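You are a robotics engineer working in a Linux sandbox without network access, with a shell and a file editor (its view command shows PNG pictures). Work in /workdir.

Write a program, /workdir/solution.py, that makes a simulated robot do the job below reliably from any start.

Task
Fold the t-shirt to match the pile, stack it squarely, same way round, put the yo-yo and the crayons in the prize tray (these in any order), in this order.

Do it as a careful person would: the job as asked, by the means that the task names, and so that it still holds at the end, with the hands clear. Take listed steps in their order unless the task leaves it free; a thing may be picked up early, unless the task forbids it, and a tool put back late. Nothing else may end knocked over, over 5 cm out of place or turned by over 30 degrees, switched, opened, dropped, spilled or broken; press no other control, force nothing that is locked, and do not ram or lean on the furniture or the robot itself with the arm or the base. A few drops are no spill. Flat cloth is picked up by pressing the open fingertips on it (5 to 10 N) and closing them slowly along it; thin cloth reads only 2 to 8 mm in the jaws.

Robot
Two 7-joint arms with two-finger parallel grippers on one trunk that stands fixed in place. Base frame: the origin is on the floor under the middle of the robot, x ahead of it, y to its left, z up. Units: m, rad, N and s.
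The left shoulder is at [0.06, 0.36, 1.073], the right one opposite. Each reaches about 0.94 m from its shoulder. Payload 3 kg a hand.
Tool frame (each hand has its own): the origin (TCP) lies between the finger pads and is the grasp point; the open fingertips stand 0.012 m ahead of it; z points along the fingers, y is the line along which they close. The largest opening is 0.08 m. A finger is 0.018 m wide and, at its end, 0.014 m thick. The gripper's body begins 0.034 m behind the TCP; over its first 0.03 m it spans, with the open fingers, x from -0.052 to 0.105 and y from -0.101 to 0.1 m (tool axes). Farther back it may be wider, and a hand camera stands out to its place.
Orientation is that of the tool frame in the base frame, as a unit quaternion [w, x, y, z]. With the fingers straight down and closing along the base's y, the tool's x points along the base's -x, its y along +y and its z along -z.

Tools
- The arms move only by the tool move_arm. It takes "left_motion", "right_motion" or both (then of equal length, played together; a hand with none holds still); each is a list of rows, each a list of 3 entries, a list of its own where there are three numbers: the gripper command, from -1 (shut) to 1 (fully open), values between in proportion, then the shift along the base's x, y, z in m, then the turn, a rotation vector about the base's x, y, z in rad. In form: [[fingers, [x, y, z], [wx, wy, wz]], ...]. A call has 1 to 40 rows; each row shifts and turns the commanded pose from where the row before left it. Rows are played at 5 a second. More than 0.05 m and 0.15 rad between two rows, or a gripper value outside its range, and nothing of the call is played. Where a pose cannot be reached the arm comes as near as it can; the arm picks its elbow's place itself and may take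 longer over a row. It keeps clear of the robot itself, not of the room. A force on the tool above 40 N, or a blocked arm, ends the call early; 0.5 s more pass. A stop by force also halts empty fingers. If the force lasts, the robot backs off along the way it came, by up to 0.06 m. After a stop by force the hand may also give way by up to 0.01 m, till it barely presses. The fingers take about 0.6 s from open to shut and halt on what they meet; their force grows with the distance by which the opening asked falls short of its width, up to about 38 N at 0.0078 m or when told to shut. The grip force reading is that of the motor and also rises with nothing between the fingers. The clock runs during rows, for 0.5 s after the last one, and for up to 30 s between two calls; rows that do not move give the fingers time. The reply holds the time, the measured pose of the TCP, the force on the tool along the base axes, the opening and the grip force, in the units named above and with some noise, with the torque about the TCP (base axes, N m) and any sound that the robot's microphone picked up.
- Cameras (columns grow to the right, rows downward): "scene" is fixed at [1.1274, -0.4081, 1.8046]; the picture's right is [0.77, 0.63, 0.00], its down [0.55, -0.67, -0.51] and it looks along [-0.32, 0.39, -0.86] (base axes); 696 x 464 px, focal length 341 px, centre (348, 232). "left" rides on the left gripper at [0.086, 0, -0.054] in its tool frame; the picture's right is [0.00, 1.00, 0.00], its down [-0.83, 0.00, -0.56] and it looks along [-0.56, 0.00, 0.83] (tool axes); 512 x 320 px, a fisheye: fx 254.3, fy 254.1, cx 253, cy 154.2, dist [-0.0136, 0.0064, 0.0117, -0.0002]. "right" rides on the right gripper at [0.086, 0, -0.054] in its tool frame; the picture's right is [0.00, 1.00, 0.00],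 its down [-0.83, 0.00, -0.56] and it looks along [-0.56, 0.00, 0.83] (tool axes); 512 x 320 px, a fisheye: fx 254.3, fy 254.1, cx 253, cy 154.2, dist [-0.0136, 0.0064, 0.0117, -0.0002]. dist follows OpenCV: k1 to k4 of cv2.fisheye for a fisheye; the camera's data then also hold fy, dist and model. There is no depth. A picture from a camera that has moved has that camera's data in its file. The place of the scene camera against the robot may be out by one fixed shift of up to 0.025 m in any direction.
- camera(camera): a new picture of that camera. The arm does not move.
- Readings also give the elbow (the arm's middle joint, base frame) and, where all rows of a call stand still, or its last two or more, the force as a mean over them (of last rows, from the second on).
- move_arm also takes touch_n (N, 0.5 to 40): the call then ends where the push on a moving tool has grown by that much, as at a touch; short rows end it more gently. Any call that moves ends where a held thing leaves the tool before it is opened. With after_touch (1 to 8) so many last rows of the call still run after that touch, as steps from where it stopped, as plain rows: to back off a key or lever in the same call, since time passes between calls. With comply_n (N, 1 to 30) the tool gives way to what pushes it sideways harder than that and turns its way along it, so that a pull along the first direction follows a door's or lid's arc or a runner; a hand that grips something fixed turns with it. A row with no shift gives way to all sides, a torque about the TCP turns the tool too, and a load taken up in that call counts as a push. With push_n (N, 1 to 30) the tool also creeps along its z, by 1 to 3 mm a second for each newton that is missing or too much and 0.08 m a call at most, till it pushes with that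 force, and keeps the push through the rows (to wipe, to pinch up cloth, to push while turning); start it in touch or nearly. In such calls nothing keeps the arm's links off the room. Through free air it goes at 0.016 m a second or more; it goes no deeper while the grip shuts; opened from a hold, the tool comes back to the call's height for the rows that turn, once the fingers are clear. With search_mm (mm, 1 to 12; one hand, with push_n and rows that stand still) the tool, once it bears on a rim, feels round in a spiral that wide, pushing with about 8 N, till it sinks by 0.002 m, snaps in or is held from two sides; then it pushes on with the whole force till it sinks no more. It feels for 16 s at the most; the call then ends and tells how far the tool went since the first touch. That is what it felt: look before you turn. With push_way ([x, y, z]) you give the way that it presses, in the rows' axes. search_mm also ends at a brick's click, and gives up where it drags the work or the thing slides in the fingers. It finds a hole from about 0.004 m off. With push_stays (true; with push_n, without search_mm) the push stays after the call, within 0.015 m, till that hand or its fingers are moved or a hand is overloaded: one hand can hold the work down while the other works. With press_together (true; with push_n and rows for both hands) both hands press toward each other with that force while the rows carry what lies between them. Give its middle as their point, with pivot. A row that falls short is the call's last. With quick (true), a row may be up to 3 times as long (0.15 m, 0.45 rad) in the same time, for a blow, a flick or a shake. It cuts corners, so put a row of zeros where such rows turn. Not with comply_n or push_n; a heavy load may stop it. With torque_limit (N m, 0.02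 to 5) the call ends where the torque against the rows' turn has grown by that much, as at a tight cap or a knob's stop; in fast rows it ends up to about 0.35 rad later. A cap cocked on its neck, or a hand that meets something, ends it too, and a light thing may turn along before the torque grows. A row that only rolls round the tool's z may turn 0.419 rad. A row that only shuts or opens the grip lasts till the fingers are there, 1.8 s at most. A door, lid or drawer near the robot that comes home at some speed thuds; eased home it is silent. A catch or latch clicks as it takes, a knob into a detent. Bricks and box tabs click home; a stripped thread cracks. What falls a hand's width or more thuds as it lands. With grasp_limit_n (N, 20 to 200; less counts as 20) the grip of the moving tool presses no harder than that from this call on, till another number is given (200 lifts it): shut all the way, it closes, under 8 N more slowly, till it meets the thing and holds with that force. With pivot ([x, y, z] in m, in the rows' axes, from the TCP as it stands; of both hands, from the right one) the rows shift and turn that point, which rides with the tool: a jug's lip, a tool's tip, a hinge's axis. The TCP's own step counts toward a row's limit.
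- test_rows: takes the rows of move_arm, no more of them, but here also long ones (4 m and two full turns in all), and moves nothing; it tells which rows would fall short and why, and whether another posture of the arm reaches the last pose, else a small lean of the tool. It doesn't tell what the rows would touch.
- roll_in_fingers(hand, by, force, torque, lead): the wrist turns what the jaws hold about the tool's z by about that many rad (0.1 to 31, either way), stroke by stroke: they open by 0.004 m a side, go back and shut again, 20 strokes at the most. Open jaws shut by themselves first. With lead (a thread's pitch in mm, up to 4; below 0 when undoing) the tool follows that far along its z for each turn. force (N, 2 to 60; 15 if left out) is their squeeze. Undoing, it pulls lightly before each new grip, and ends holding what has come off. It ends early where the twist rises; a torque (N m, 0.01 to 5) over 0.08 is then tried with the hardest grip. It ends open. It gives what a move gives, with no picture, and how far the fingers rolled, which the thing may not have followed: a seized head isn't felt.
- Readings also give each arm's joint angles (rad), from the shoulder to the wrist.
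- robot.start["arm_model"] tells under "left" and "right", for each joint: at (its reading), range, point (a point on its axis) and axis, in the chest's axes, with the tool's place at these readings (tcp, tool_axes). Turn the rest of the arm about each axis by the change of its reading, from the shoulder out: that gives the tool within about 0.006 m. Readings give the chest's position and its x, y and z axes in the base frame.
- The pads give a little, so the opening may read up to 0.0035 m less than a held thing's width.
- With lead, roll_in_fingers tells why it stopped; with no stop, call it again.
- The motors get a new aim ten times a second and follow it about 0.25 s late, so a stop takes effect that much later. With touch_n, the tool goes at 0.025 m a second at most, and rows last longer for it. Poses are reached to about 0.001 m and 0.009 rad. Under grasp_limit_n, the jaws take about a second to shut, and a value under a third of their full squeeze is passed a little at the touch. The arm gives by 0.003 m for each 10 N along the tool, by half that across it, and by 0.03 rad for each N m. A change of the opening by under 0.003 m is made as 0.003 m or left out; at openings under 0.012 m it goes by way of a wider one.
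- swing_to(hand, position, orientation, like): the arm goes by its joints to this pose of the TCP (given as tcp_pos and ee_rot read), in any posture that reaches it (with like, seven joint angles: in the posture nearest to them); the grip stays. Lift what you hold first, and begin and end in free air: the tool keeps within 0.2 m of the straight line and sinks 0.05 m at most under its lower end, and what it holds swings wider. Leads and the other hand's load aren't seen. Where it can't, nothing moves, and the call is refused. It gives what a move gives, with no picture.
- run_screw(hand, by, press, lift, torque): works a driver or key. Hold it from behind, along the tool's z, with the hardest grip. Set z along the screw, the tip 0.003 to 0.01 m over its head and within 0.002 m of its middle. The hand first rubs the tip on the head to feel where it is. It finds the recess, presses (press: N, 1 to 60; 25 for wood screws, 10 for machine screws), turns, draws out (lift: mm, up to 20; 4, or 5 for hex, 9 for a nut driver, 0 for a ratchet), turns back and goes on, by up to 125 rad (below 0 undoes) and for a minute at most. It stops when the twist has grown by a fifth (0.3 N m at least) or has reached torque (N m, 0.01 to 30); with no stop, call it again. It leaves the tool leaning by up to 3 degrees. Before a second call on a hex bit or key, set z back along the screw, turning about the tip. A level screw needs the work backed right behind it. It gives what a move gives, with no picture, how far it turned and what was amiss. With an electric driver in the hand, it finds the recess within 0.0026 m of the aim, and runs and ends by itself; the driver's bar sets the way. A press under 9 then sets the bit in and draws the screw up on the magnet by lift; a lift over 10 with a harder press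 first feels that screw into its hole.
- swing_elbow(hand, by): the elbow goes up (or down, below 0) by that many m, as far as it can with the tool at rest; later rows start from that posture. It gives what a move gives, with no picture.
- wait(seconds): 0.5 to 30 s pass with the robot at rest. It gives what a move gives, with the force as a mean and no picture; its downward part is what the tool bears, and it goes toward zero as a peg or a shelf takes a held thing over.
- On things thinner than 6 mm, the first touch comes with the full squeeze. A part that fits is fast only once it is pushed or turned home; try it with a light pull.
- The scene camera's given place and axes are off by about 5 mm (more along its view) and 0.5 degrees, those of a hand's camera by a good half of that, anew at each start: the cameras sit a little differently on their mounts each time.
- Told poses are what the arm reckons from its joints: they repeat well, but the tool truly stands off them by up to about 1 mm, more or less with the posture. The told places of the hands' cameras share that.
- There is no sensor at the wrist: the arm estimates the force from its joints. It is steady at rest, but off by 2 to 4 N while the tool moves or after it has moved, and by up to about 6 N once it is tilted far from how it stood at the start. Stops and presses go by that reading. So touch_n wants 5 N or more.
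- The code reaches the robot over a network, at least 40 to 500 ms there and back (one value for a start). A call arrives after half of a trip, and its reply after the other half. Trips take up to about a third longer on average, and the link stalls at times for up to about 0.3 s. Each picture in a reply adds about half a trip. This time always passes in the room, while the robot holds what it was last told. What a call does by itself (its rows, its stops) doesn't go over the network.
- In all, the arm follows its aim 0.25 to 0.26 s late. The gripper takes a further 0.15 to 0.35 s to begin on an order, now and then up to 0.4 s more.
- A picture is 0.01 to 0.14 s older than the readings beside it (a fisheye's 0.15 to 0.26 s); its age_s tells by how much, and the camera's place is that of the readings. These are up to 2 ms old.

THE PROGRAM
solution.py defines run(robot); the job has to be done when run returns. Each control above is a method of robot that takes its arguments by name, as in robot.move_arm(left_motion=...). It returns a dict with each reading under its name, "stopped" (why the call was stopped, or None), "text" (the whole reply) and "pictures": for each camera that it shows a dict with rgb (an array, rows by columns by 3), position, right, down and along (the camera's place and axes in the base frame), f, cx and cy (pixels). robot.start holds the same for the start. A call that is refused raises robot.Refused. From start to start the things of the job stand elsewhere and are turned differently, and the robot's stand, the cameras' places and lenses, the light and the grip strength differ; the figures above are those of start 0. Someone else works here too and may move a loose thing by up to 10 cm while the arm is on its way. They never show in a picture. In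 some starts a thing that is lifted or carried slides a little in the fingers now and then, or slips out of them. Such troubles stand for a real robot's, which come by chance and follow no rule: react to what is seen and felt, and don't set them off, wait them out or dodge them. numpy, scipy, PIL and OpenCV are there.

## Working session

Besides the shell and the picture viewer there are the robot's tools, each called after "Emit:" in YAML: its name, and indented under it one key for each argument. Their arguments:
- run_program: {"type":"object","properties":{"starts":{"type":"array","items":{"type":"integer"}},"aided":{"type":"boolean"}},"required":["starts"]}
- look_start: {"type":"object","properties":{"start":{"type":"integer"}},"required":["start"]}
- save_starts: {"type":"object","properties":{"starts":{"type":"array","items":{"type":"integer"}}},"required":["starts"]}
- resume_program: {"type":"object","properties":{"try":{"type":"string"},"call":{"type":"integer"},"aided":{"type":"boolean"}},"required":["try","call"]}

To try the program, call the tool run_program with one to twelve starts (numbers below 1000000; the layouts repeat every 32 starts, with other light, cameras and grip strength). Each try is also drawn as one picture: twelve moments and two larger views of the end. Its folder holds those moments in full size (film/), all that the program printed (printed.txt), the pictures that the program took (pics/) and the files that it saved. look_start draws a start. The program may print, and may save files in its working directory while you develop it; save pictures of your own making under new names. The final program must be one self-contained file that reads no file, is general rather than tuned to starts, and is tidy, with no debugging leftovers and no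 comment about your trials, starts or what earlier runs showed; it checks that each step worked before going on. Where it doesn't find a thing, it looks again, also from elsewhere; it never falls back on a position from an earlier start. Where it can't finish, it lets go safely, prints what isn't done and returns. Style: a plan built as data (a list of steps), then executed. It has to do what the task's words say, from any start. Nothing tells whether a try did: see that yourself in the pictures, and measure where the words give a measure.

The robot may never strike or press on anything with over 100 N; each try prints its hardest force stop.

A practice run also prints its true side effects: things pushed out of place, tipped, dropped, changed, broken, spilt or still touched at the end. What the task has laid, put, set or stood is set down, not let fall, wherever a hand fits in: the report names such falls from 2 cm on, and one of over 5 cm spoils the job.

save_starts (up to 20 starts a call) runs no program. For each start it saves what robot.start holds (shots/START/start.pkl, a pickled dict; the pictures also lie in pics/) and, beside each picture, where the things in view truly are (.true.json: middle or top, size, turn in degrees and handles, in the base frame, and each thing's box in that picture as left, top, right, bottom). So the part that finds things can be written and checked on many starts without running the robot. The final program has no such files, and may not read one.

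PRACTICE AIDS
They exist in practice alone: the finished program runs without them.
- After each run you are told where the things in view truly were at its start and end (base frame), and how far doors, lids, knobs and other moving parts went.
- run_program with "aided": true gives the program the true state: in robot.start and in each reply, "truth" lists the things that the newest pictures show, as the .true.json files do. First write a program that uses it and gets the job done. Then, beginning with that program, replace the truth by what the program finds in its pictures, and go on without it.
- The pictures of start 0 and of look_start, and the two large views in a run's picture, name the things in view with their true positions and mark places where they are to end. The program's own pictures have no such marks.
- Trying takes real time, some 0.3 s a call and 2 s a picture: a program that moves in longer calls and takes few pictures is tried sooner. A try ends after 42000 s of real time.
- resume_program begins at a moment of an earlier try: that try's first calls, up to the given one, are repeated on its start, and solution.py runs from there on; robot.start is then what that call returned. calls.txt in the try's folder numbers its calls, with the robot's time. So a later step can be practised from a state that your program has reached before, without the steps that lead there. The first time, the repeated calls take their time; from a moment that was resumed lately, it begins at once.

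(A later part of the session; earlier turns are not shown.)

```bash
cd /workdir && cat src/a_head.py src/b_vision.py
```

```text
"""Fold a t-shirt like those on its pile, stack it there, then put the two toys in the prize tray."""
from collections import Counter
from contextlib import suppress
from dataclasses import dataclass
from functools import partial
from itertools import islice, product
import re
from typing import Callable
import os, pickle, sys, time  #dbg

import cv2
import numpy as np
from scipy import ndimage
from scipy.spatial import cKDTree
from scipy.spatial.transform import Rotation
LOG = open('log.txt', 'w') if os.path.basename(os.path.dirname(os.getcwd())) == 'runs' else None  #dbg
DBG = os.environ.get('DBG')  #dbg
def log(*a): print(*a, file=LOG or sys.stdout, flush=True)  #dbg
np.set_printoptions(precision=3, suppress=True, linewidth=200)  #dbg


class Trouble(Exception):
    """A step did not go as it should."""


class OutOfReach(Trouble):
    """The arms cannot carry out a plan. Nothing has moved."""


# ---------------------------------------------------------------- plane geometry

def unit(v):
    return np.asarray(v, float) / (np.linalg.norm(v, axis=-1, keepdims=True) + 1e-12)


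def length(v):
    return np.linalg.norm(v, axis=-1)


def bearing(v):
    return np.arctan2(v[..., 1], v[..., 0])


def way(angle):
    return np.stack([np.cos(angle), np.sin(angle)], -1)


def wrap(angle, period=2 * np.pi):
    return (angle + period / 2) % period - period / 2


def turned(points, angle):
    return np.asarray(points) @ way(np.array([angle, angle + np.pi / 2]))


def at_height(xy, z):
    xy = np.asarray(xy, float)[..., :2]
    return np.concatenate([xy, np.full_like(xy[..., :1], z)], -1)


def along_edges(corners, step):
    """Evenly spaced points round a polygon."""
    pairs = zip(corners, np.roll(corners, -1, 0))
    return np.vstack([np.linspace(p, q, max(1, round(length(q - p) / step)), endpoint=False) for p, q in pairs])


def covering(corners, step=0.05):
    """Points round a polygon and across its inside."""
    rim = along_edges(corners, step)
    return np.vstack([rim, (rim[::2] + rim.mean(0)) / 2, rim.mean(0)])


def edge_directions(outline, reach=2):
    return unit(np.roll(outline, -reach, 0) - np.roll(outline, reach, 0))


@dataclass
class Box:
    """A rectangle on the table; size[0] is measured along its angle."""
    centre: np.ndarray
    size: np.ndarray
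    angle: float

    @classmethod
    def around(cls, points, angle=None):
        """The tightest box round the points: at the given angle, else with its long side first."""
        if angle is None:
            _, size, degrees = cv2.minAreaRect(np.float32(points * 1000))
            angle = np.radians(degrees + 90 * (size[1] > size[0]))
        local = turned(points, -angle)
        return cls(turned((local.min(0) + local.max(0)) / 2, angle), np.ptp(local, axis=0), angle)

    def facing(self, direction):
        """The same box, with its angle that of the side nearest to the direction."""
        quarters = round(float(wrap(direction - self.angle)) / (np.pi / 2))
        return Box(self.centre, np.roll(self.size, quarters), wrap(self.angle + quarters * np.pi / 2))

    def local(self, points):
        return turned(points - self.centre, -self.angle)

    def place(self, points):
        return self.centre + turned(points, self.angle)

    def corners(self, inset=0.0):
        return self.place(np.array([[1, 1], [-1, 1], [-1, -1], [1, -1]]) * (self.size / 2 - inset))

    def outside(self, points):
        """How far each point lies beyond the box's edges (below 0 inside)."""
        return (np.abs(self.local(points)) - self.size / 2).max(-1)


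# ---------------------------------------------------------------- maps of the table, seen from above

CELL = 0.0025
ORIGIN = np.array([-0.2, -1.2])
GRID = ORIGIN + CELL * np.stack(np.meshgrid(np.arange(600), np.arange(960), indexing='ij'), -1)


def sample(field, points):
    cells = np.clip(np.rint((np.asarray(points)[..., :2] - ORIGIN) / CELL), 0, np.array(field.shape) - 1).astype(int)
    return field[cells[..., 0], cells[..., 1]]


def depth(mask):
    """The distance to the mask's edge: above 0 inside, below 0 outside."""
    inner, outer = (cv2.distanceTransform(np.uint8(m), cv2.DIST_L2, 5) for m in (mask, ~mask))
    return CELL * np.clip(inner - outer, -1000, 1000)


def opened(mask, radius):
    return depth(depth(mask) > radius) >= -radius


def blobs(mask, least_area):
    """The mask's connected parts, largest first."""
    labels, _ = ndimage.label(mask)
    areas = np.bincount(labels.ravel())[1:] * CELL ** 2
    return [labels == i + 1 for i in np.argsort(-areas) if areas[i] >= least_area]


def hull(mask):
    corners = cv2.convexHull(cv2.findNonZero(np.uint8(mask)))
    return cv2.fillConvexPoly(np.zeros(mask.shape, np.uint8), corners, 1) > 0


def outline_of(mask):
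    """Points 5 mm apart round a blob, counter-clockwise."""
    contours, _ = cv2.findContours(np.uint8(mask), cv2.RETR_EXTERNAL, cv2.CHAIN_APPROX_NONE)
    points = ORIGIN + CELL * max(contours, key=len)[:, 0, ::-1]
    points = ndimage.gaussian_filter1d(points, 1.0, axis=0, mode='wrap')
    run = np.r_[0, np.cumsum(length(np.diff(points, axis=0)))]
    return np.stack([np.interp(np.arange(0, run[-1], 0.005), run, column) for column in points.T], -1)


class Picture:
    """A hand camera's picture, taken with open jaws, as two tints: how green and how warm each pixel is.

    The camera's colour cast is read off the white fingers, unless it is known already."""

    def __init__(self, shot, cast=None):
        self.rgb = shot['rgb']  #dbg
        self.camera = {key: np.asarray(value, float) for key, value in shot.items()
                       if key in ('position', 'right', 'down', 'along', 'f', 'fy', 'cx', 'cy', 'dist')}
        self.position = self.camera['position']
        red, green, blue = cv2.split(np.log(cv2.GaussianBlur(np.float32(shot['rgb']), (0, 0), 0.8) + 4))
        tints = np.dstack([green - (red + blue) / 2, red - blue])
        rows, columns = np.indices(red.shape)
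        across, down = np.abs(columns - shot['cx']) / shot['f'], (rows - shot['cy']) / shot['f']
        fingers = (np.abs(across - 0.49) < 0.04) & (np.abs(down - 0.45) < 0.03)
        gripper = (down > 0.48) | ((down > 0.15) & (across > 0.28) & (across < 0.45 + down))
        vignette = np.hypot(across, down) > 1.0
        self.cast = np.median(tints[fingers], 0) if cast is None else cast
        self.tints = np.float32(np.dstack([tints - self.cast, ~gripper & ~vignette]))

    def pixels(self, points):
        c = self.camera
        x, y, z = ((points - self.position) @ c[axis] for axis in ('right', 'down', 'along'))
        off_axis = np.hypot(x, y) + 1e-9
        angle = np.minimum(np.arctan2(off_axis, z), 1.5)
        scale = angle * np.polyval(np.r_[c['dist'][::-1], 1], angle ** 2) / off_axis
        return np.float32(c['cx'] + c['f'] * scale * x), np.float32(c['cy'] + c['fy'] * scale * y)

    def from_above(self, z, grid=GRID):
        """What the picture shows at each place of the grid, taking all of it to lie at height z."""
        green, warm, clear = cv2.split(cv2.remap(self.tints, *self.pixels(at_height(grid, z)), cv2.INTER_LINEAR))
        kinds = {'table': (green > 0.06) & (np.abs(warm) < 0.35),
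                 'cloth': (warm > 0.65) & (green > -0.17),
                 'yo-yo': (warm > 0.6) & (green < -0.28),
                 'crayons': (warm < -0.4) & (green > -0.17),
                 'tray': (warm < 0.1) & (green < -0.17),
                 'seen': True}
        return {kind: mask & (clear > 0.99) for kind, mask in kinds.items()}


def height_where_views_agree(pictures, kind, heights, grid):
    """The height of a flat thing: that at which two pictures put it in the same place."""
    def mismatch(z):
        a, b = (picture.from_above(z, grid) for picture in pictures)
        both = a['seen'] & b['seen']
        return (((a[kind] ^ b[kind]) & both).sum() + 1) / (((a[kind] | b[kind]) & both).sum() + 1)
    return min(heights, key=mismatch)


def lettering(blob, view):
    """The places of the white print inside a blob of cloth."""
    return GRID[(depth(blob) > 0.008) & view['seen'] & ~view['cloth'] & ~view['table'] & ~view['yo-yo']]


# ---------------------------------------------------------------- the shirt's pattern
# Its axes: x runs from the hem toward the collar, with the neck at 0; y is the distance from the middle line.

HALF_PATTERN = np.array([[-0.468, 0.170], [-0.193, 0.172], [-0.202, 0.212], [-0.118, 0.264],
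                         [-0.044, 0.148], [-0.009, 0.066], [0.005, 0.058], [-0.008, 0.015]])
HEM, SLEEVE, SHOULDER_END, NECK_SIDE = HALF_PATTERN[[0, 3, 4, 5]]
PRINT_MIDDLE, PRINT_AREA = np.array([-0.16, 0.0]), 0.008
WAIST, DIAGONAL = (HEM[0] + NECK_SIDE[0]) / 2, length(SLEEVE - HEM * [1, -1])
PATTERN = along_edges(np.vstack([HALF_PATTERN * [1, -1], HALF_PATTERN[::-1]]), 0.005)
PATTERN_EDGES = edge_directions(PATTERN)
EDGE_WEIGHT = 0.015


@dataclass
class Corner:
    """A corner of an outline. Its sharpness runs from 0 (none) over 0.7 (square) to 1."""
    index: int
    place: np.ndarray
    pointing: np.ndarray
    sharpness: float

    @property
    def grip(self):
        return self.place - self.pointing * np.interp(self.sharpness, (0.75, 0.95), (0.02, 0.035))


def corners_of(outline, trusted):
    pointing = (unit(outline - np.roll(outline, 7, 0)) + unit(outline - np.roll(outline, -7, 0))) / 2
    sharpness = (pointing * turned(edge_directions(outline, 7), -np.pi / 2)).sum(1)
    peaks = (sharpness == ndimage.maximum_filter1d(sharpness, 9, mode='wrap')) & (sharpness > 0.1) & trusted
    return [Corner(i, outline[i], unit(pointing[i]), sharpness[i]) for i in np.flatnonzero(peaks)]


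class Shirt:
    """The shirt as it lies: its outline, and the flat pattern laid over it where the two agree best."""

    def __init__(self, blob, view, hidden, expected=None):
        self.blob, self.middle = blob, GRID[blob].mean(0)
        self.outline = outline_of(blob)
        self.true_edge = sample(depth(hidden), self.outline) < -0.008
        self.points, self.edges = self.outline[self.true_edge], edge_directions(self.outline)[self.true_edge]
        self.tree = cKDTree(np.hstack([self.points, EDGE_WEIGHT * self.edges]))
        self.corners, self.letters = corners_of(self.outline, self.true_edge), lettering(blob, view)
        self.face_up = len(self.letters) * CELL ** 2 > 0.1 * PRINT_AREA
        fits = [self.refined(*guess) for guess in ([expected] if expected else self.guesses())]
        self.adopt(*max(fits, key=lambda fit: self.merit(*fit)))
        least_merit = 0.25 if expected else 0.4 if self.print_shows() else 0.55
        self.recognised = self.merit(self.neck, self.angle) > least_merit

    def adopt(self, neck, angle):
        self.neck, self.angle = neck, angle
        from_hidden_edge = cKDTree(self.outline[~self.true_edge]).query(self.place(PATTERN))[0]
        self.gaps = np.minimum(self.matches(neck, angle)[0], from_hidden_edge)

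    def guesses(self):
        """Each pair of parallel bits of outline and pattern votes for a place of the neck."""
        found = []
        for angle in np.radians(np.arange(0, 360, 5)):
            seen, own = np.nonzero(self.edges @ turned(PATTERN_EDGES, angle).T > 0.98)
            necks = self.points[seen] - turned(PATTERN, angle)[own] - self.middle
            votes = ndimage.gaussian_filter(np.histogram2d(*necks.T, 100, [[-0.5, 0.5]] * 2)[0], 1.0)
            best = np.array(np.unravel_index(votes.argmax(), votes.shape))
            found.append((votes.max(), self.middle + best * 0.01 - 0.495, angle))
        return [guess[1:] for guess in sorted(found, key=lambda guess: -guess[0])[:24]]

    def matches(self, neck, angle):
        return self.tree.query(np.hstack([neck + turned(PATTERN, angle), EDGE_WEIGHT * turned(PATTERN_EDGES, angle)]))

    def refined(self, neck, angle):
        for tolerance in (0.025, 0.02, 0.015, 0.015, 0.012, 0.012):
            gaps, nearest = self.matches(neck, angle)
            arms, normals = turned(PATTERN, angle), turned(PATTERN_EDGES, angle + np.pi / 2)
            weights = np.exp(-(gaps / tolerance) ** 2 / 2)
            errors = ((self.points[nearest] - neck - arms) * normals).sum(1)
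            slopes = np.c_[normals, (turned(arms, np.pi / 2) * normals).sum(1)]
            step = np.linalg.solve(slopes.T * weights @ slopes + np.diag([1, 1, 0.05]), slopes.T @ (weights * errors))
            neck, angle = neck + step[:2], angle + step[2]
        return neck, wrap(angle)

    def merit(self, neck, angle):
        """The length of outline that agrees, less what speaks against this fit."""
        agreed = np.exp(-(self.matches(neck, angle)[0] / 0.009) ** 2 / 2).sum()
        polygon = np.float32(PATTERN[::3])
        astray = sum(cv2.pointPolygonTest(polygon, p.tolist(), True) < -0.025
                     for p in turned(self.points - neck, -angle))
        misprint = length(neck + turned(PRINT_MIDDLE, angle) - self.letters.mean(0)) if self.face_up else 0
        return 0.005 * (agreed - 0.5 * astray) - 3 * max(0, misprint - 0.04)

    def place(self, points):
        return self.neck + turned(points, self.angle)

    def inside(self, place, margin=0.012):
        """The nearest place that lies at least that far within the cloth."""
        places = GRID[depth(self.blob) >= margin]
        return place if length(places - place).min() < CELL else places[length(places - place).argmin()]

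    def flatness(self, point, reach=0.06):
        """The share of the pattern's edge round that point which the outline shows."""
        return np.mean(self.gaps[length(PATTERN - point) < reach] < 0.02)

    def print_shows(self):
        """Whether the chest is up, with no sleeve lying on it."""
        aside = turned(self.letters - self.neck, -self.angle)[:, 1]
        return min((aside > 0).sum(), (aside < 0).sum()) * CELL ** 2 > 0.3 * PRINT_AREA

    def corner_at(self, point, within):
        """The outline's corner that best stands for that corner of the pattern, if there is one."""
        near = [c for c in self.corners if c.sharpness > 0.4 and length(c.place - self.place(point)) < within]
        return min(near, key=lambda c: length(c.place - self.place(point)) - 0.05 * c.sharpness, default=None)

    def spot(self, point):
        """Where a point of the pattern lies, going by the outline next to it."""
        near, neck = length(PATTERN - point) < 0.07, self.neck
        for _ in range(4):
            gaps, nearest = self.matches(neck, self.angle)
            normals, weights = turned(PATTERN_EDGES, self.angle + np.pi / 2), near * np.exp(-(gaps / 0.025) ** 2)
            errors = ((self.points[nearest] - neck - turned(PATTERN, self.angle)) * normals).sum(1)
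            neck = neck + np.linalg.solve(normals.T * weights @ normals + 3 * np.eye(2), normals.T @ (weights * errors))
        return neck + turned(point, self.angle)
```

```bash
cd /workdir && cat src/e_work.py
```

```text
# ---------------------------------------------------------------- looking and handling

PINCH_GAP, PINCH_HEIGHT, PINCH_FORCE = 0.035, FINGERTIP + 0.0011, 25
HELD_WIDTH = 0.0008
SWING_ROWS = 6
# A lift, per waypoint: its share of the way across and of the way up.
LIFT = np.array([[0, 0], [0.02, 0.25], [0.2, 0.65], [0.45, 0.9], [0.7, 1.0]])
STRAIGHT_LIFT = np.array([[0, 0], [0, 0.5], [0, 0.95], [0.3, 1.0], [0.65, 1.0]])
# A lay keeps the hanging cloth slanting, so that its lower edge trails. Per waypoint: the way still to go and the
# height, each as a share of the hanging length plus a distance.
LAY = np.array([[1.0, 0.035, 1.0, 0.03], [0.74, 0.012, 0.87, 0.012], [0.37, 0.012, 0.58, 0.012],
                [0.09, 0.012, 0.24, 0.014], [0.0, 0.006, 0.0, 0.045], [0.0, 0.0, 0.0, 0.022]])


@dataclass
class Grip:
    """The line along which the jaws close, their route as rows of [x, y, height, turn], and any lean on the way."""
    closing: np.ndarray
    route: np.ndarray
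    leans: np.ndarray = 0


def fingertip_drop(tilt):
    """How far the lowest edge of the fingertips is below the tool's centre."""
    return FINGERTIP * np.cos(tilt) + 0.007 * abs(np.sin(tilt))


def descent(hanging, under_hand):
    """A lay's waypoints as (way to go, height), given the length of all that hangs and of the part under this hand."""
    heights = LAY[:, 2] * hanging + LAY[:, 3]
    to_go, marks = (LAY[:, ::2] * under_hand + LAY[:, 1::2])[::-1].T
    return np.c_[np.interp(heights, marks, to_go) + np.maximum(heights - marks[-1], 0), heights]


def lay_routes(places, goals, descents, direction, turn=None, base=0.0, lift=LIFT):
    """Routes that lift the cloth till it hangs free and lay it out in that direction, trailing behind the hands."""
    places, goals = np.array(places), np.array(goals)
    if turn is None:
        turn = wrap(bearing(goals[0] - goals[1]) - bearing(places[0] - places[1]))
    lays = np.array([[np.r_[goal - direction * back, base + up, turn] for back, up in waypoints]
                     for goal, waypoints in zip(goals, descents)])
    before, after, low = places.mean(0), lays[:, 0, :2].mean(0), PINCH_HEIGHT

    def lifted(place, top, across, up):
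        offset = (1 - across) * (place - before) + across * turned(top[:2] - after, -turn)
        middle = before + across * (after - before)
        return np.r_[middle + turned(offset, across * turn), low + up * (top[2] - low), across * turn]
    return [np.array([*(lifted(place, lay[0], *shares) for shares in lift), *lay]) for place, lay in zip(places, lays)]


class Worker:
    def __init__(self, robot):
        self.arms, self.table = Arms(robot), None
        self.home = self.berth = self.half_width = None
        self.first_corner = self.shirt = self.heading = self.strip = self.stacking = self.on_pile = None

    # ---- looking

    def look(self, target, distance, hand=None):
        """A picture from above the target. Unless a hand is named, the nearer one looks and the other makes room."""
        target = at_height(target, self.table.z)
        goals = {}
        if hand is None:
            hand = 'left' if target[1] > 0 else 'right'
            goals[OTHER[hand]] = ASIDE[OTHER[hand]]
        goals[hand] = viewing_pose(hand, target, distance)
        self.arms.gap[hand] = WIDE_OPEN
        self.arms.travel(goals, self.table.z + 0.14)
        for raised in goals:
            self.arms.untwist(raised)
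        return self.arms.picture(hand)

    def survey(self):
        self.arms.travel(LOOKOUT, 1.15)
        pictures = [self.arms.picture(hand) for hand in SIDE]
        z = height_where_views_agree(pictures, 'table', np.arange(0.55, 0.95, 0.005), GRID[::4, ::4])
        self.table = Table(pictures, z)
        extent = self.table.extent
        for ahead, aside in ((0.1, 0.22), (-0.15, 0.3), (0.25, 0.1)):
            for side in SIDE.values():
                pictures.append(self.look(extent.place(extent.size * [ahead, aside * side]), 0.6))
            self.table = Table(pictures, z)
            missing = {'shirt', 'pile', *HEIGHT} - set(self.table.things)
            log('survey', z, self.table.things)  #dbg
            if not missing:
                return
        raise Trouble('not found: ' + ', '.join(sorted(missing)))

    def feel_height(self, place, guess):
        """Touches down with the fingertips and returns the height of what they met."""
        hand = max(SIDE, key=lambda h: reach_to_spare(h, place, UPRIGHT_REACH))
        outward = bearing(place - SHOULDER[hand][:2])
        above = pose_at(hand, at_height(place, guess + FINGERTIP + 0.03), outward, level=True)
        self.arms.travel({**ASIDE, hand: above}, guess + 0.14)
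        if not self.arms.touch_down(hand, 0.1):
            raise Trouble('felt nothing to touch')
        pose = self.arms.pose(hand)
        self.arms.move({hand: above})
        return pose[2] - fingertip_drop(length(pose[4:]))

    def feel_table(self):
        places = GRID[::8, ::8].reshape(-1, 2)
        spare = np.max([reach_to_spare(hand, places, UPRIGHT_REACH) for hand in SIDE], 0)
        room = np.minimum(self.table.room(places), self.table.things['shirt'].outside(places))
        z = self.feel_height(places[np.minimum(spare, room).argmax()], self.table.z)
        rough, self.table = self.table, Table(self.table.pictures, z)
        self.table.things = {**rough.things, **self.table.things}
        log('table z', self.table.z)  #dbg

    def shirt_in(self, picture, expected=None):
        table = self.table
        view = picture.from_above(table.z + 0.004)
        eye = picture.position
        toward_eye = (eye[:2] - GRID) * table.pile_height / (eye[2] - table.z)
        pile = np.minimum(*(table.things['pile'].outside(places) for places in (GRID, GRID + toward_eye))) < 0.012
        region = (table.from_edge > -0.05) & ~pile
        found = things_in(view, 'cloth', region)
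        if not found:
            return None
        shirt = Shirt(found[0], view, ~view['seen'] | ~region, expected)
        table.things['shirt'] = Box.around(shirt.outline)
        draw(self, picture, shirt)  #dbg
        return shirt

    def see_shirt(self, expected=None, height=0.6):
        target = self.table.things['shirt'].centre
        for distance in (height, 0.6, 0.6):
            shirt = self.shirt_in(self.look(target, distance), expected)
            off_centre = length(self.table.things['shirt'].centre - target)
            if shirt and (off_centre < 0.15 if shirt.true_edge.all() else off_centre < 0.03 and distance >= 0.6):
                break
            target = self.table.things['shirt'].centre if shirt else self.table.extent.centre
        if not shirt:
            raise Trouble('the shirt is not in sight')
        return shirt

    # ---- handling cloth

    def postures(self, hand, grip):
        """Each way in which a hand could follow its route, as (cost, poses, room taken)."""
        free, closing = self.arms.gap[hand] > 0, grip.closing
        if not free:
            closing = way(self.arms.pose(hand)[3] + np.pi / 2)
        choices = [(abs(skew) * (1 if free else 0.3), yaw, tilt)
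                   for skew, tilt in product(angles_about(0, 1.5, 0.37), (0, 0.4, -0.4, -0.7))
                   for yaw in yaws_for(hand, grip.route[0], turned(closing, skew))
                   if free or abs(yaw - self.arms.pose(hand)[3]) < 1.6]
        for cost, yaw, tilt in choices:
            leans = tilt * way(yaw + grip.route[:, 3]) + grip.leans
            path = np.array([pose_at(hand, [x, y, self.table.z + z], yaw + turn, leans[i], free and i == 0)
                             for i, (x, y, z, turn) in enumerate(grip.route)])
            twist, slope = np.abs(path[:, 3] - middle_yaw(hand, path)).max(), abs(tool_axes(path[-1])[2, 1])
            cost += 0.1 * twist + 20 * max(0, twist - YAW_PLAY) + 0.5 * length(path[0, 4:]) + 0.1 * abs(tilt) + slope
            cost += 150 * overstretch(hand, path[:, :3], path[:, 4:]).max()
            DBG and log('     ', hand, round(yaw, 2), tilt, round(twist, 2), overstretch(hand, path[:, :3], path[:, 4:]).max(), [self.table.clash(pose, PINCH_GAP) for pose in path[[0, -1]]], cost)  #dbg
            path[0, 2] += fingertip_drop(length(path[0, 4:])) - FINGERTIP
            path[-1, 2] += max(0.026 * slope, 0.1 * slope - 0.02)
            cost += 100 * (free * self.table.clash(path[0], PINCH_GAP) + self.table.clash(path[-1], PINCH_GAP))
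            yield cost, path, hand_balls(path)

    def plan_paths(self, options, most_cost=2.5):
        """The poses for the best of the options (each a grip for one hand or both) that the arms can carry out."""
        plans = []
        for grips in options:
            ways = [[p for p in self.postures(hand, grip) if p[0] < most_cost] for hand, grip in grips.items()]
            for picks in product(*ways):
                costs, paths, balls = zip(*picks)
                paths, cost = dict(zip(grips, paths)), sum(costs)
                if len(picks) == 2:
                    crossed = (paths['right'] - paths['left'])[:, 1].max()
                    cost += 12 * crowding(*balls) + 20 * max(0, crossed - 0.07)
                plans.append((cost, paths))
                plans[-1] += (costs,)  #dbg
        plans.sort(key=lambda plan: plan[0])
        log('   path cost', [(round(p[0], 2), *np.round(p[2], 2).tolist()) for p in plans[:1]]); plans = [p[:2] for p in plans]  #dbg
        for cost, paths in plans[:30]:
            if cost < 6 and self.arms.shortfall(paths) < 0.004:
                return paths
        raise OutOfReach('the cloth is out of reach')

    def pinch(self, paths, gap=PINCH_GAP, thickness=HELD_WIDTH, step=0.009):
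        """The free hands press their open fingertips on the cloth where their paths begin, and shut them.

        A hand that catches less than the thickness tries again, with its path moved a step toward the middle."""
        arms = self.arms
        hands = [hand for hand in paths if arms.gap[hand]]
        idle = {hand: pose for hand, pose in ASIDE.items() if hand not in paths}
        arms.gap.update(dict.fromkeys(hands, gap))
        above = {hand: shifted(hand, paths[hand][0], [0, 0, 0.05]) for hand in hands}
        arms.travel({**idle, **above}, self.table.z + 0.14)
        for retries in (2, 1, 0):
            arms.move({hand: paths[hand][0] for hand in hands}, speed=0.05, ease=2)
            arms.jaws(hands, 0, grasp_limit_n=PINCH_FORCE)
            hands = [hand for hand in hands if arms.width(hand) < thickness]
            if not (hands and retries):
                break
            arms.jaws(hands, gap + 0.008)
            for hand in hands:
                middle = self.table.things['shirt'].centre if idle else paths[OTHER[hand]][:, :2]
                paths[hand][:, :3] += at_height(step * unit(middle - paths[hand][:, :2]), -0.0004)
            arms.move({hand: shifted(hand, paths[hand][0], [0, 0, 0.05]) for hand in hands}, speed=0.1)
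        self.check_held(paths)

    def check_held(self, hands):
        for hand in hands:
            if self.arms.width(hand) < HELD_WIDTH:
                raise Trouble(f'the {hand} hand holds no cloth')

    def let_go(self, hands, stroke=(0, 0)):
        """Opens the jaws a little and strokes the pinched pleat over as they leave."""
        self.arms.jaws(hands, max(map(self.arms.width, hands)) + 0.02)
        poses = {hand: self.arms.pose(hand) for hand in hands}
        with suppress(Trouble):
            self.arms.move({hand: [shifted(hand, pose, at_height(stroke, up)) for up in (0.006, 0.05)]
                            for hand, pose in poses.items()}, speed=0.12)

    def lift_and_lay(self, paths, taut=False, speed=0.22):
        arms, top = self.arms, len(LIFT)
        arms.move({hand: path[1:top + 1] for hand, path in paths.items()}, speed, SWING_ROWS)
        self.check_held(paths)
        if taut:
            stretch = self.pull_taut()
            paths = {hand: [shifted(hand, pose, stretch[hand]) for pose in path] for hand, path in paths.items()}
        snap(self)  #dbg
        arms.move({hand: path[top + 1:] for hand, path in paths.items()}, speed, SWING_ROWS - 1)
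        self.check_held(paths)

    def pull_taut(self):
        """The hands draw apart till they feel the cloth. Returns the shifts that leave it just straight."""
        poses = {hand: self.arms.pose(hand) for hand in SIDE}
        outward = {hand: side * at_height(unit((poses['left'] - poses['right'])[:2]), 0) for hand, side in SIDE.items()}
        apart = {hand: shifted(hand, poses[hand], 0.035 * outward[hand]) for hand in SIDE}
        self.arms.move(apart, speed=0.012, touch_n=5)
        log('   taut', [round(length((self.arms.pose(h) - poses[h])[:3]), 4) for h in SIDE])  #dbg
        return {hand: (self.arms.pose(hand) - poses[hand])[:3] - 0.003 * outward[hand] for hand in SIDE}


def snap(w):  #dbg
    p = w.arms.robot.camera(camera='scene')['pictures']['scene']; w.arms.calls += 1; w.arms.shots += 1; cv2.imwrite('s%03d.png' % w.arms.shots, p['rgb'][..., ::-1])  #dbg
def draw(w, picture, shirt=None, marks=(), z=0.004, centre=None, size=(300, 240), tag=''):  #dbg
    im = cv2.remap(np.ascontiguousarray(picture.rgb[..., ::-1]), *picture.pixels(at_height(GRID, w.table.z + z)), cv2.INTER_LINEAR)  #dbg
    px = lambda p: tuple(np.rint((p - ORIGIN) / CELL).astype(int)[::-1].tolist())  #dbg
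    if shirt:  #dbg
        centre = w.table.things['shirt'].centre; tag += ' %.2f' % shirt.merit(shirt.neck, shirt.angle)  #dbg
        for p, g in list(zip(shirt.place(PATTERN), shirt.gaps))[::2]: cv2.circle(im, px(p), 0, (255, 0, 0) if g < 0.018 else (0, 0, 255), -1)  #dbg
    for p in marks: cv2.circle(im, px(p), 0, (255, 255, 255), -1)  #dbg
    im = cv2.getRectSubPix(im, size, tuple(map(float, px(centre))))[::-1, ::-1].copy()  #dbg
    cv2.putText(im, tag, (2, size[1] - 4), 0, 0.4, (0, 255, 255), 1); cv2.imwrite('o%03d.png' % w.arms.shots, im)  #dbg
```

```bash
cd /workdir && cat src/g_stack.py src/i_plan.py
```

```text
# ---------------------------------------------------------------- the pile

# The waist is pinched well inside its edges and through every layer, or the hanging flaps would swing open.
WAIST_INSET, WAIST_GAP, ALL_LAYERS = 0.038, 0.06, 0.0051
HALF_HANGING = NECK_SIDE[0] - WAIST - WAIST_GAP / 2 + 0.01
FOLD_HOLD = np.array([-0.09, 0.06])
# While the halves hang, the fingers point toward each other (a share per waypoint), so that the sides do not flare.
ROLL = np.array([0, 1, 1, 1, 1, 1, 1, 0.8, 0.3, 0, 0])
GYRATION = 0.088
FOLDED_THICKNESS = 0.035
# The pile looks so much smaller than it is, since its edges are rounded, and its sides run together at this angle.
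ROUNDING, PILE_TAPER = 0.01, 0.045
BARE_TILTS, COVERED_TILTS = (0, -0.15, -0.3), (0.5, 0.4)


def steered(pile, goal):
    """How near to the goal one push takes the pile when the fingers slip along its side, as tilted ones do."""
    shift, turn = goal.centre - pile.centre, wrap(goal.angle - pile.angle)
    skew = wrap(bearing(shift) - turn / 2 - pile.angle, np.pi / 2)
    heading = way(bearing(shift) - skew * 0.04 / (shift @ shift + 0.04))
    return Box(pile.centre + shift @ heading * heading, pile.size, goal.angle)


class Stacker(Folder):
    def cloth_on_pile(self, height):
        """The outline and the print of what lies at that height where the pile is."""
        last = self.table.things['pile']
        centre, clear_of_strip = last.centre, self.strip.outside(GRID) > 0 if self.strip else True
        for distance, margin in ((0.42, 0.075), (0.47, 0.045), (0.55, 0.18)):
            picture = self.look(centre, distance)
            view = picture.from_above(self.table.z + height)
            draw(self, picture, None, along_edges(last.corners(), 0.008), height, last.centre, (180, 144))  #dbg
            nearby = last.outside(GRID) < (margin if self.home else 0.18)
            for blob in things_in(view, 'cloth', nearby & clear_of_strip)[:1]:
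                centre = GRID[blob].mean(0)
                size_fits = not self.home or 0.75 < blob.sum() * CELL ** 2 / last.size.prod() < 1.3
                if size_fits and wholly_seen(hull(blob), view):
                    return outline_of(blob), lettering(blob, view)
        raise Trouble('the pile is not as it should be')

    def see_pile(self):
        """Looks at the pile from above. The angle of its box is the way from the print to the collar."""
        outline, letters = self.cloth_on_pile(0.75 * self.table.pile_height)
        pile, last = Box.around(outline), self.table.things['pile']
        if self.home and np.abs(pile.facing(last.angle).size - self.home.size).max() > 0.025:
            raise Trouble('the pile has lost its shape')
        if self.home:
            pile = pile.facing(last.angle)
        elif len(letters) * CELL ** 2 > 0.4 * PRINT_AREA:
            pile = pile.facing(pile.angle + np.pi / 2 * pile.local(letters).std(0).argmin())
            pile = pile.facing(pile.angle + np.pi * (pile.local(letters)[:, 0].mean() > 0))
        else:
            raise Trouble('the print on the pile does not show')
        self.table.things['pile'] = pile
        log('pile', self.table.things['pile'])  #dbg
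        return self.table.things['pile']

    def measure_pile(self):
        table = self.table
        near_corner = max(table.things['pile'].corners(0.05),
                          key=lambda corner: max(reach_to_spare(hand, corner) for hand in SIDE))
        table.pile_height = self.feel_height(near_corner, table.z + 0.06) - table.z
        self.home = self.see_pile()
        self.half_width = self.home.size[1] / 2 - 0.0055
        self.berth = next(self.berths(), None)
        log('berth', self.berth)  #dbg

    def berths(self, strip=None):
        """Where one push could take the pile for both hands to lay the shirt on it, the best first."""
        pile, found, ignore = self.table.things['pile'], [], ['pile'] if strip else ['pile', *TOYS]
        shifts = 0.02 * np.array(list(product(range(-25, 26), repeat=2)))
        skews, centres = wrap(bearing(shifts) - pile.angle, np.pi / 2), pile.centre + shifts
        for turn in angles_about(0, 0.75):
            outline = centres[:, None] + turned(along_edges(pile.corners(), 0.05) - pile.centre, turn)
            room = self.table.room(outline, ignore)
            fits = (np.minimum(room, strip.outside(outline) - 0.005) if strip else room).min(1) > 0.01
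            askew = np.abs(skews - turn / 2) * shifts.any(1)
            fits &= (askew < min(0.3, 0.45 - abs(turn) / 2)) & (abs(turn) <= 3 * length(shifts))
            fits |= ~shifts.any(1) & (turn == 0)
            costs = length(shifts) + 0.1 * abs(turn) + 0.2 * askew + 0.1 * shifts.any(1)
            for hand, side in SIDE.items():
                laid, raised = (centres + turned(FOLD_HOLD * [1, side] + [back, 0], pile.angle + turn)
                                for back in (0, HALF_HANGING + 0.035))
                spare = np.minimum(reach_to_spare(hand, laid, STACKING_REACH),
                                   reach_to_spare(hand, raised, RAISED_REACH))
                costs += 4 * np.maximum(0.04 - spare, 0)
                costs += sum(2 * np.maximum(-reach_to_spare(arm, laid, (0.28, 1)), 0) for arm in SIDE)
                fits &= spare > 0
            found += [(costs[i], Box(centres[i], pile.size, pile.angle + turn)) for i in np.flatnonzero(fits)]
        for cost, berth in sorted(found, key=lambda item: item[0])[:150]:
            berth = pile if np.array_equal(berth.centre, pile.centre) else berth
            berth.cost = cost
            pushes = (pile, berth, BARE_TILTS), (berth, steered(berth, self.home), COVERED_TILTS)
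            if berth is pile or all(self.plan_push(*push, ignore, slack=0.005) for push in pushes):
                yield berth

    def plan_push(self, pile, goal, tilts, ignore=('pile',), slack=0.018):
        """A hand and its poses for pushing the pile by its lowest shirt.

        A tilt keeps the hand off what lies on top; the pile is then brought sideways by a swerve."""
        shift, turn = goal.centre - pile.centre, wrap(goal.angle - pile.angle)
        face = pile.facing(bearing(shift) - turn / 2)
        skew = wrap(bearing(shift) - turn / 2 - face.angle)
        swerve, slant = skew * (tilts == COVERED_TILTS), PILE_TAPER * np.sin(face.angle - pile.angle)
        balanced = -face.size[0] / 2 * np.tan(skew - swerve) - GYRATION ** 2 * turn / max(length(shift), 0.01)

        def pose(aside, yaw, tilt, share, off=0.0, up=0.0):
            bend = swerve * share * (1 - share)
            angle = face.angle + share * turn + 6 * bend
            centre = pile.centre + share * shift + bend * (2 * share - 1) * turned(shift, np.pi / 2)
            place = centre + turned([-face.size[0] / 2 - 0.009 - off * (1 + tilt / 2), aside], angle)
            return np.r_[place, self.table.z + 0.002 + fingertip_drop(tilt) + up, yaw + angle - face.angle,
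                         tilt * way(angle - slant)]
        stations = [(0, 0.025, 0.08), (0, 0.025), *zip(np.linspace(0, 1, 7)), (1, 0.025), (1, 0.025, 0.08)]
        hands = [(hand, yaw) for hand in sorted(SIDE, key=lambda hand: -SIDE[hand] * pile.centre[1])
                 for yaw in yaws_for(hand, pile.centre + shift / 2, way(face.angle - slant + np.pi / 2))]
        asides = np.clip(balanced + np.array([0, 0.025, -0.025]), -0.045, 0.045)
        for aside, camera_high, tilt, (hand, yaw) in product(asides, (True, False), tilts, hands):
            if camera_high != ((np.cos(yaw - face.angle) < 0) == (tilt > 0)):
                continue
            path = np.array([pose(aside, yaw, tilt, *station) for station in stations])
            path[[0, -1]] = [shifted(hand, raised, 0) for raised in path[[0, -1]]]
            if not (overstretch(hand, path[:, :3], path[:, 4:]).max() > slack
                    or np.abs(path[:, 3] - middle_yaw(hand, path)).max() > YAW_PLAY
                    or any(self.table.clash(station, WIDE_OPEN, ignore) for station in path)):
                return hand, path
        return None

    def push_pile(self, goal, tilts):
        pile = self.table.things['pile']
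        hand, path = self.plan_push(pile, goal, tilts) or (None, None)
        if not hand or self.arms.shortfall({hand: path}) > 0.004:
            raise OutOfReach('the pile is out of reach')
        log('push', hand, path[2], path[-3])  #dbg
        self.arms.gap[hand] = WIDE_OPEN
        self.arms.travel({**ASIDE, hand: path[0]}, self.table.z + 0.16)
        stuck = self.arms.move({hand: path[1:-2]}, speed=0.025, touch_n=18)
        start, end = path[2], self.arms.pose(hand)
        turn = end[3] - start[3]
        self.table.things['pile'] = Box(end[:2] + turned(pile.centre - start[:2], turn), pile.size, pile.angle + turn)
        self.arms.move({hand: end + path[-2:] - path[-3]}, speed=0.1)
        if stuck:
            raise Trouble('the pile does not slide')

    def plan_stacking(self, pile, shift=np.zeros(2), most_cost=2.5):
        """Plans to pinch both sides of the strip halfway between collar and hem, and to lay it on the pile."""
        x, y = self.strip.local(self.shirt.outline).T
        hem, collar = np.median(x[(x < 0) & (np.abs(y) < 0.07)]), x.max()
        over_the_edge = max(0, STRIP_LENGTH - (collar - hem)) * -np.sign(self.strip.local(pile.centre)[0])
        waist = (hem + collar + over_the_edge) / 2 + 0.003
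        edges = [np.median(y[(np.abs(x - waist) < 0.02) & (y * side > 0)]) - side * WAIST_INSET
                 for side in SIDE.values()]
        hold = np.array([FOLD_HOLD[0], np.ptp(edges) / 2 + 0.005])
        places, goals = self.strip.place([[waist, edge] for edge in edges]) + shift, pile.place([hold, hold * [1, -1]])
        routes = lay_routes(places, goals, [descent(HALF_HANGING, HALF_HANGING)] * 2, -way(pile.angle),
                            base=self.table.pile_height + 0.006, lift=STRAIGHT_LIFT)
        roll = ROLL * np.interp(self.strip.size[1] - pile.size[1], (-0.007, 0.01), (0.19, 0.27))
        inward = unit((routes[1] - routes[0])[:, :2]) * roll[:, None]
        grips = {hand: Grip(way(self.strip.angle), route, SIDE[hand] * inward) for hand, route in zip(SIDE, routes)}
        return self.plan_paths([grips], most_cost)

    def choose_berth(self):
        """The best berth that the arms can serve, and how far the strip has to give way to it along its length."""
        strip, options = self.strip, []
        away = -np.sign(strip.local(self.table.things['pile'].centre)[0]) * way(strip.angle)
        for distance in np.arange(0, 0.18, 0.04):
            moved = Box(strip.centre + distance * away, strip.size, strip.angle)
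            on_toys = sum(max(0, 0.03 - moved.outside(self.table.things[toy].centre)) for toy in TOYS)
            bother = distance and distance + 0.06 + 3 * on_toys
            options += [(berth.cost + bother, berth, distance * away)
                        for berth in islice(self.berths(moved), 0, 21, 10)]
        for most_cost, (_, berth, shift) in product((1.0, 1.6), sorted(options, key=lambda option: option[0])):
            with suppress(Trouble):
                self.plan_stacking(berth, shift, most_cost)
                log('berth', berth, shift, [round(o[0], 2) for o in options])  #dbg
                return berth, shift
        raise Trouble('there is no room for the pile where both hands reach')

    def drag_strip(self, shift):
        strip = self.strip
        end = strip.centre + unit(shift) * (strip.size[0] / 2 - 0.035)
        route = [np.r_[end + share * (shift + 0.01 * unit(shift)), up, 0]
                 for share, up in ((0, PINCH_HEIGHT), (0, 0.022), (1, 0.022))]
        paths = self.plan_paths([{hand: Grip(shift, np.array(route))} for hand in SIDE])
        self.pinch(paths)
        self.arms.move({hand: path[1:] for hand, path in paths.items()}, speed=0.06)
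        self.let_go(paths, 0.01 * unit(shift))
        self.table.things['shirt'].centre = strip.centre + shift / 2
        self.see_strip()

    def fetch_pile(self):
        berth, shift = self.choose_berth()
        if shift.any():
            self.drag_strip(shift)
        if berth is not self.table.things['pile']:
            self.push_pile(berth, BARE_TILTS)
        self.see_pile()
        self.see_strip()
        self.stacking = self.plan_stacking(self.table.things['pile'])

    def stack(self):
        """Lifts the strip by its waist, so that it folds in half, and lays it on the pile."""
        pile, paths = self.table.things['pile'], self.stacking
        self.shirt = self.strip = None
        self.pinch(paths, WAIST_GAP, ALL_LAYERS, -0.003)
        self.lift_and_lay(paths, speed=0.18)
        self.let_go(paths, -0.02 * way(pile.angle))
        self.on_pile, self.table.pile_topping = Box(np.zeros(2), pile.size, 0), FOLDED_THICKNESS

    def see_stacked(self):
        """The stacked shirt's outline, its print and the box round its body, in the pile's axes."""
        pile = self.table.things['pile']
        outline, letters = map(pile.local, self.cloth_on_pile(self.table.pile_height + FOLDED_THICKNESS / 2))
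        x, y = (outline - outline.mean(0)).T
        sides = [(np.abs(x) < 0.07) & (y * side > 0) for side in (1, -1)]
        return outline, letters, Box.around(outline, np.mean([np.polyfit(x[edge], y[edge], 1)[0] for edge in sides]))

    def check_stack(self):
        pile = self.table.things['pile']
        outline, letters, self.on_pile = self.see_stacked()
        x, y = self.on_pile.local(outline).T
        sticking_out = max(np.max(y * side) - np.median(side * y[(np.abs(x) < 0.08) & (y * side > 0)])
                           for side in (1, -1))
        off_edges = np.abs(np.abs([outline.min(0), outline.max(0)]) - pile.size / 2).max()
        off_middle = abs(self.on_pile.local(letters.mean(0))[1]) if len(letters) else np.inf
        log('final', pile.size, outline.min(0), outline.max(0), 'size', self.on_pile.size, 'out/edge/mid/turn', np.array([sticking_out, off_edges, off_middle, self.on_pile.angle]), 'widths', np.array([np.ptp(y[np.abs(x - k) < 0.008]) for k in (-0.08, 0, 0.07)])); snap(self)  #dbg
        off_size = np.abs(self.on_pile.size - pile.size - ROUNDING).max()
        if sticking_out > 0.02 or off_edges > 0.027 or off_middle > 0.025 or off_size > 0.026:
            raise Trouble('the shirt does not lie neatly')

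    def unstack(self):
        """Takes the shirt off the pile by its shoulders and lays it out on the table."""
        pile, points = self.table.things['pile'], np.array([shoulder_point(side * 0.085) for side in SIDE.values()])
        _, neck, angle = self.lay_site(('right', 'left'), self.fold_line(-1), pile.centre)
        hanging, self.table.pile_topping = points[0, 0] - HEM[0], 0
        shoulders = pile.place(self.on_pile.place(points + [self.on_pile.size[0] / 2 - 0.02, 0]))
        routes = lay_routes(shoulders, neck + turned(points, angle), [descent(hanging, hanging)] * 2, way(angle))
        for route in routes:
            route[0, 2] += self.table.pile_height + 0.006
        paths = self.plan_paths([{hand: Grip(way(pile.angle), route) for hand, route in zip(SIDE, routes)}])
        self.pinch(paths)
        self.on_pile, self.heading, self.table.things['shirt'].centre = None, angle, neck + WAIST * way(angle)
        self.lift_and_lay(paths)
        self.let_go(paths, 0.02 * way(angle))
        self.see_strip()

    def find_pile_again(self):
        """Updates the pile's place: by the shirt on it, if that hides it."""
        if not self.on_pile:
            return self.see_pile()
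        last, seen = self.table.things['pile'], self.see_stacked()[2]
        angle = last.angle + seen.angle - self.on_pile.angle
        self.table.things['pile'] = Box(last.place(seen.centre) - turned(self.on_pile.centre, angle), last.size, angle)
        log('final', self.table.things['pile'].centre - self.home.centre, angle - self.home.angle, 'size', seen.size); snap(self)  #dbg
        return self.table.things['pile']

    def return_pile(self):
        for allowed in (0.015, 0.03, 0.04):
            if not self.home or length(self.table.things['pile'].centre - self.home.centre) < allowed:
                return
            with suppress(OutOfReach):
                self.push_pile(steered(self.table.things['pile'], self.home), COVERED_TILTS)
                self.find_pile_again()
        raise Trouble('the pile is not back in its place')


# ---------------------------------------------------------------- the plan

@dataclass
class Step:
    """One step of the job. After a failure, mend runs and the plan goes on from so many steps back.

    When the tries are used up, or the clock is past the step's patience (s), the job goes on if the step is not
    vital; otherwise only the steps that tidy up follow."""
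    aim: str
    action: Callable
    tries: int = 3
    back: int = 0
    mend: Callable = None
    vital: bool = True
    tidies: bool = False
    patience: float = np.inf


PLAN = [
    Step('find the things on the table', Job.survey, tries=2),
    Step('feel the height of the table', Job.feel_table),
    Step('measure the pile', Job.measure_pile),
    Step('move the toys out of the way', Job.clear_work_area, tries=5, vital=False),
    Step('lay the shirt flat', Job.lay_flat, tries=4, patience=800),
    Step('fold its sides under', Job.fold_sides, tries=4, back=1, patience=750),
    Step('see that they are even', Job.check_strip, tries=4, back=2, patience=750),
    Step('slide the pile to where both hands reach it', Job.fetch_pile, mend=Job.see_pile),
    Step('fold the shirt in half onto the pile', Job.stack, back=2, patience=800),
    Step('see that it lies neatly', Job.check_stack, back=5, mend=Job.unstack, vital=False, patience=650),
    Step('bring the tray within reach', Job.draw_tray_in, tries=1, vital=False),
    Step('slide the pile back', Job.return_pile, tries=5, mend=Job.find_pile_again, vital=False, tidies=True),
    *(Step(f'put the {toy} in the tray', partial(Job.put_in_tray, name=toy), tries=8, vital=False) for toy in TOYS),
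    Step('see that both toys lie in the tray', Job.check_tray, tries=2, back=2, vital=False),
    Step('take the hands away', Job.withdraw, tidies=True),
]


def attempt(job, action):
    """Returns whether the action worked. If not, the hands have let go."""
    try:
        action(job)
        return True
    except (Trouble, job.arms.robot.Refused) as trouble:
        print('Trouble:', trouble)
        log('trouble', trouble)  #dbg
        with suppress(Trouble, job.arms.robot.Refused):
            job.back_off()
        return False


def run(robot):
    job, failures, done = Job(robot), Counter(), {}
    index, given_up = 0, False
    while index < len(PLAN):
        step = PLAN[index]
        log('STEP', step.aim)  #dbg
        done[step.aim] = (step.tidies or not given_up) and attempt(job, step.action)
        if not done[step.aim] and (step.tidies or not given_up):
            failures[index] += 1
            if failures[index] % step.tries and job.arms.reading['clock'] < step.patience:
                if not step.mend or attempt(job, step.mend) or not job.on_pile:
                    index -= step.back
                continue
            given_up = given_up or step.vital
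        index += 1
    undone = [aim for aim in done if not done[aim]]
    print('Not done: ' + '; '.join(undone) if undone else 'All done.')
```

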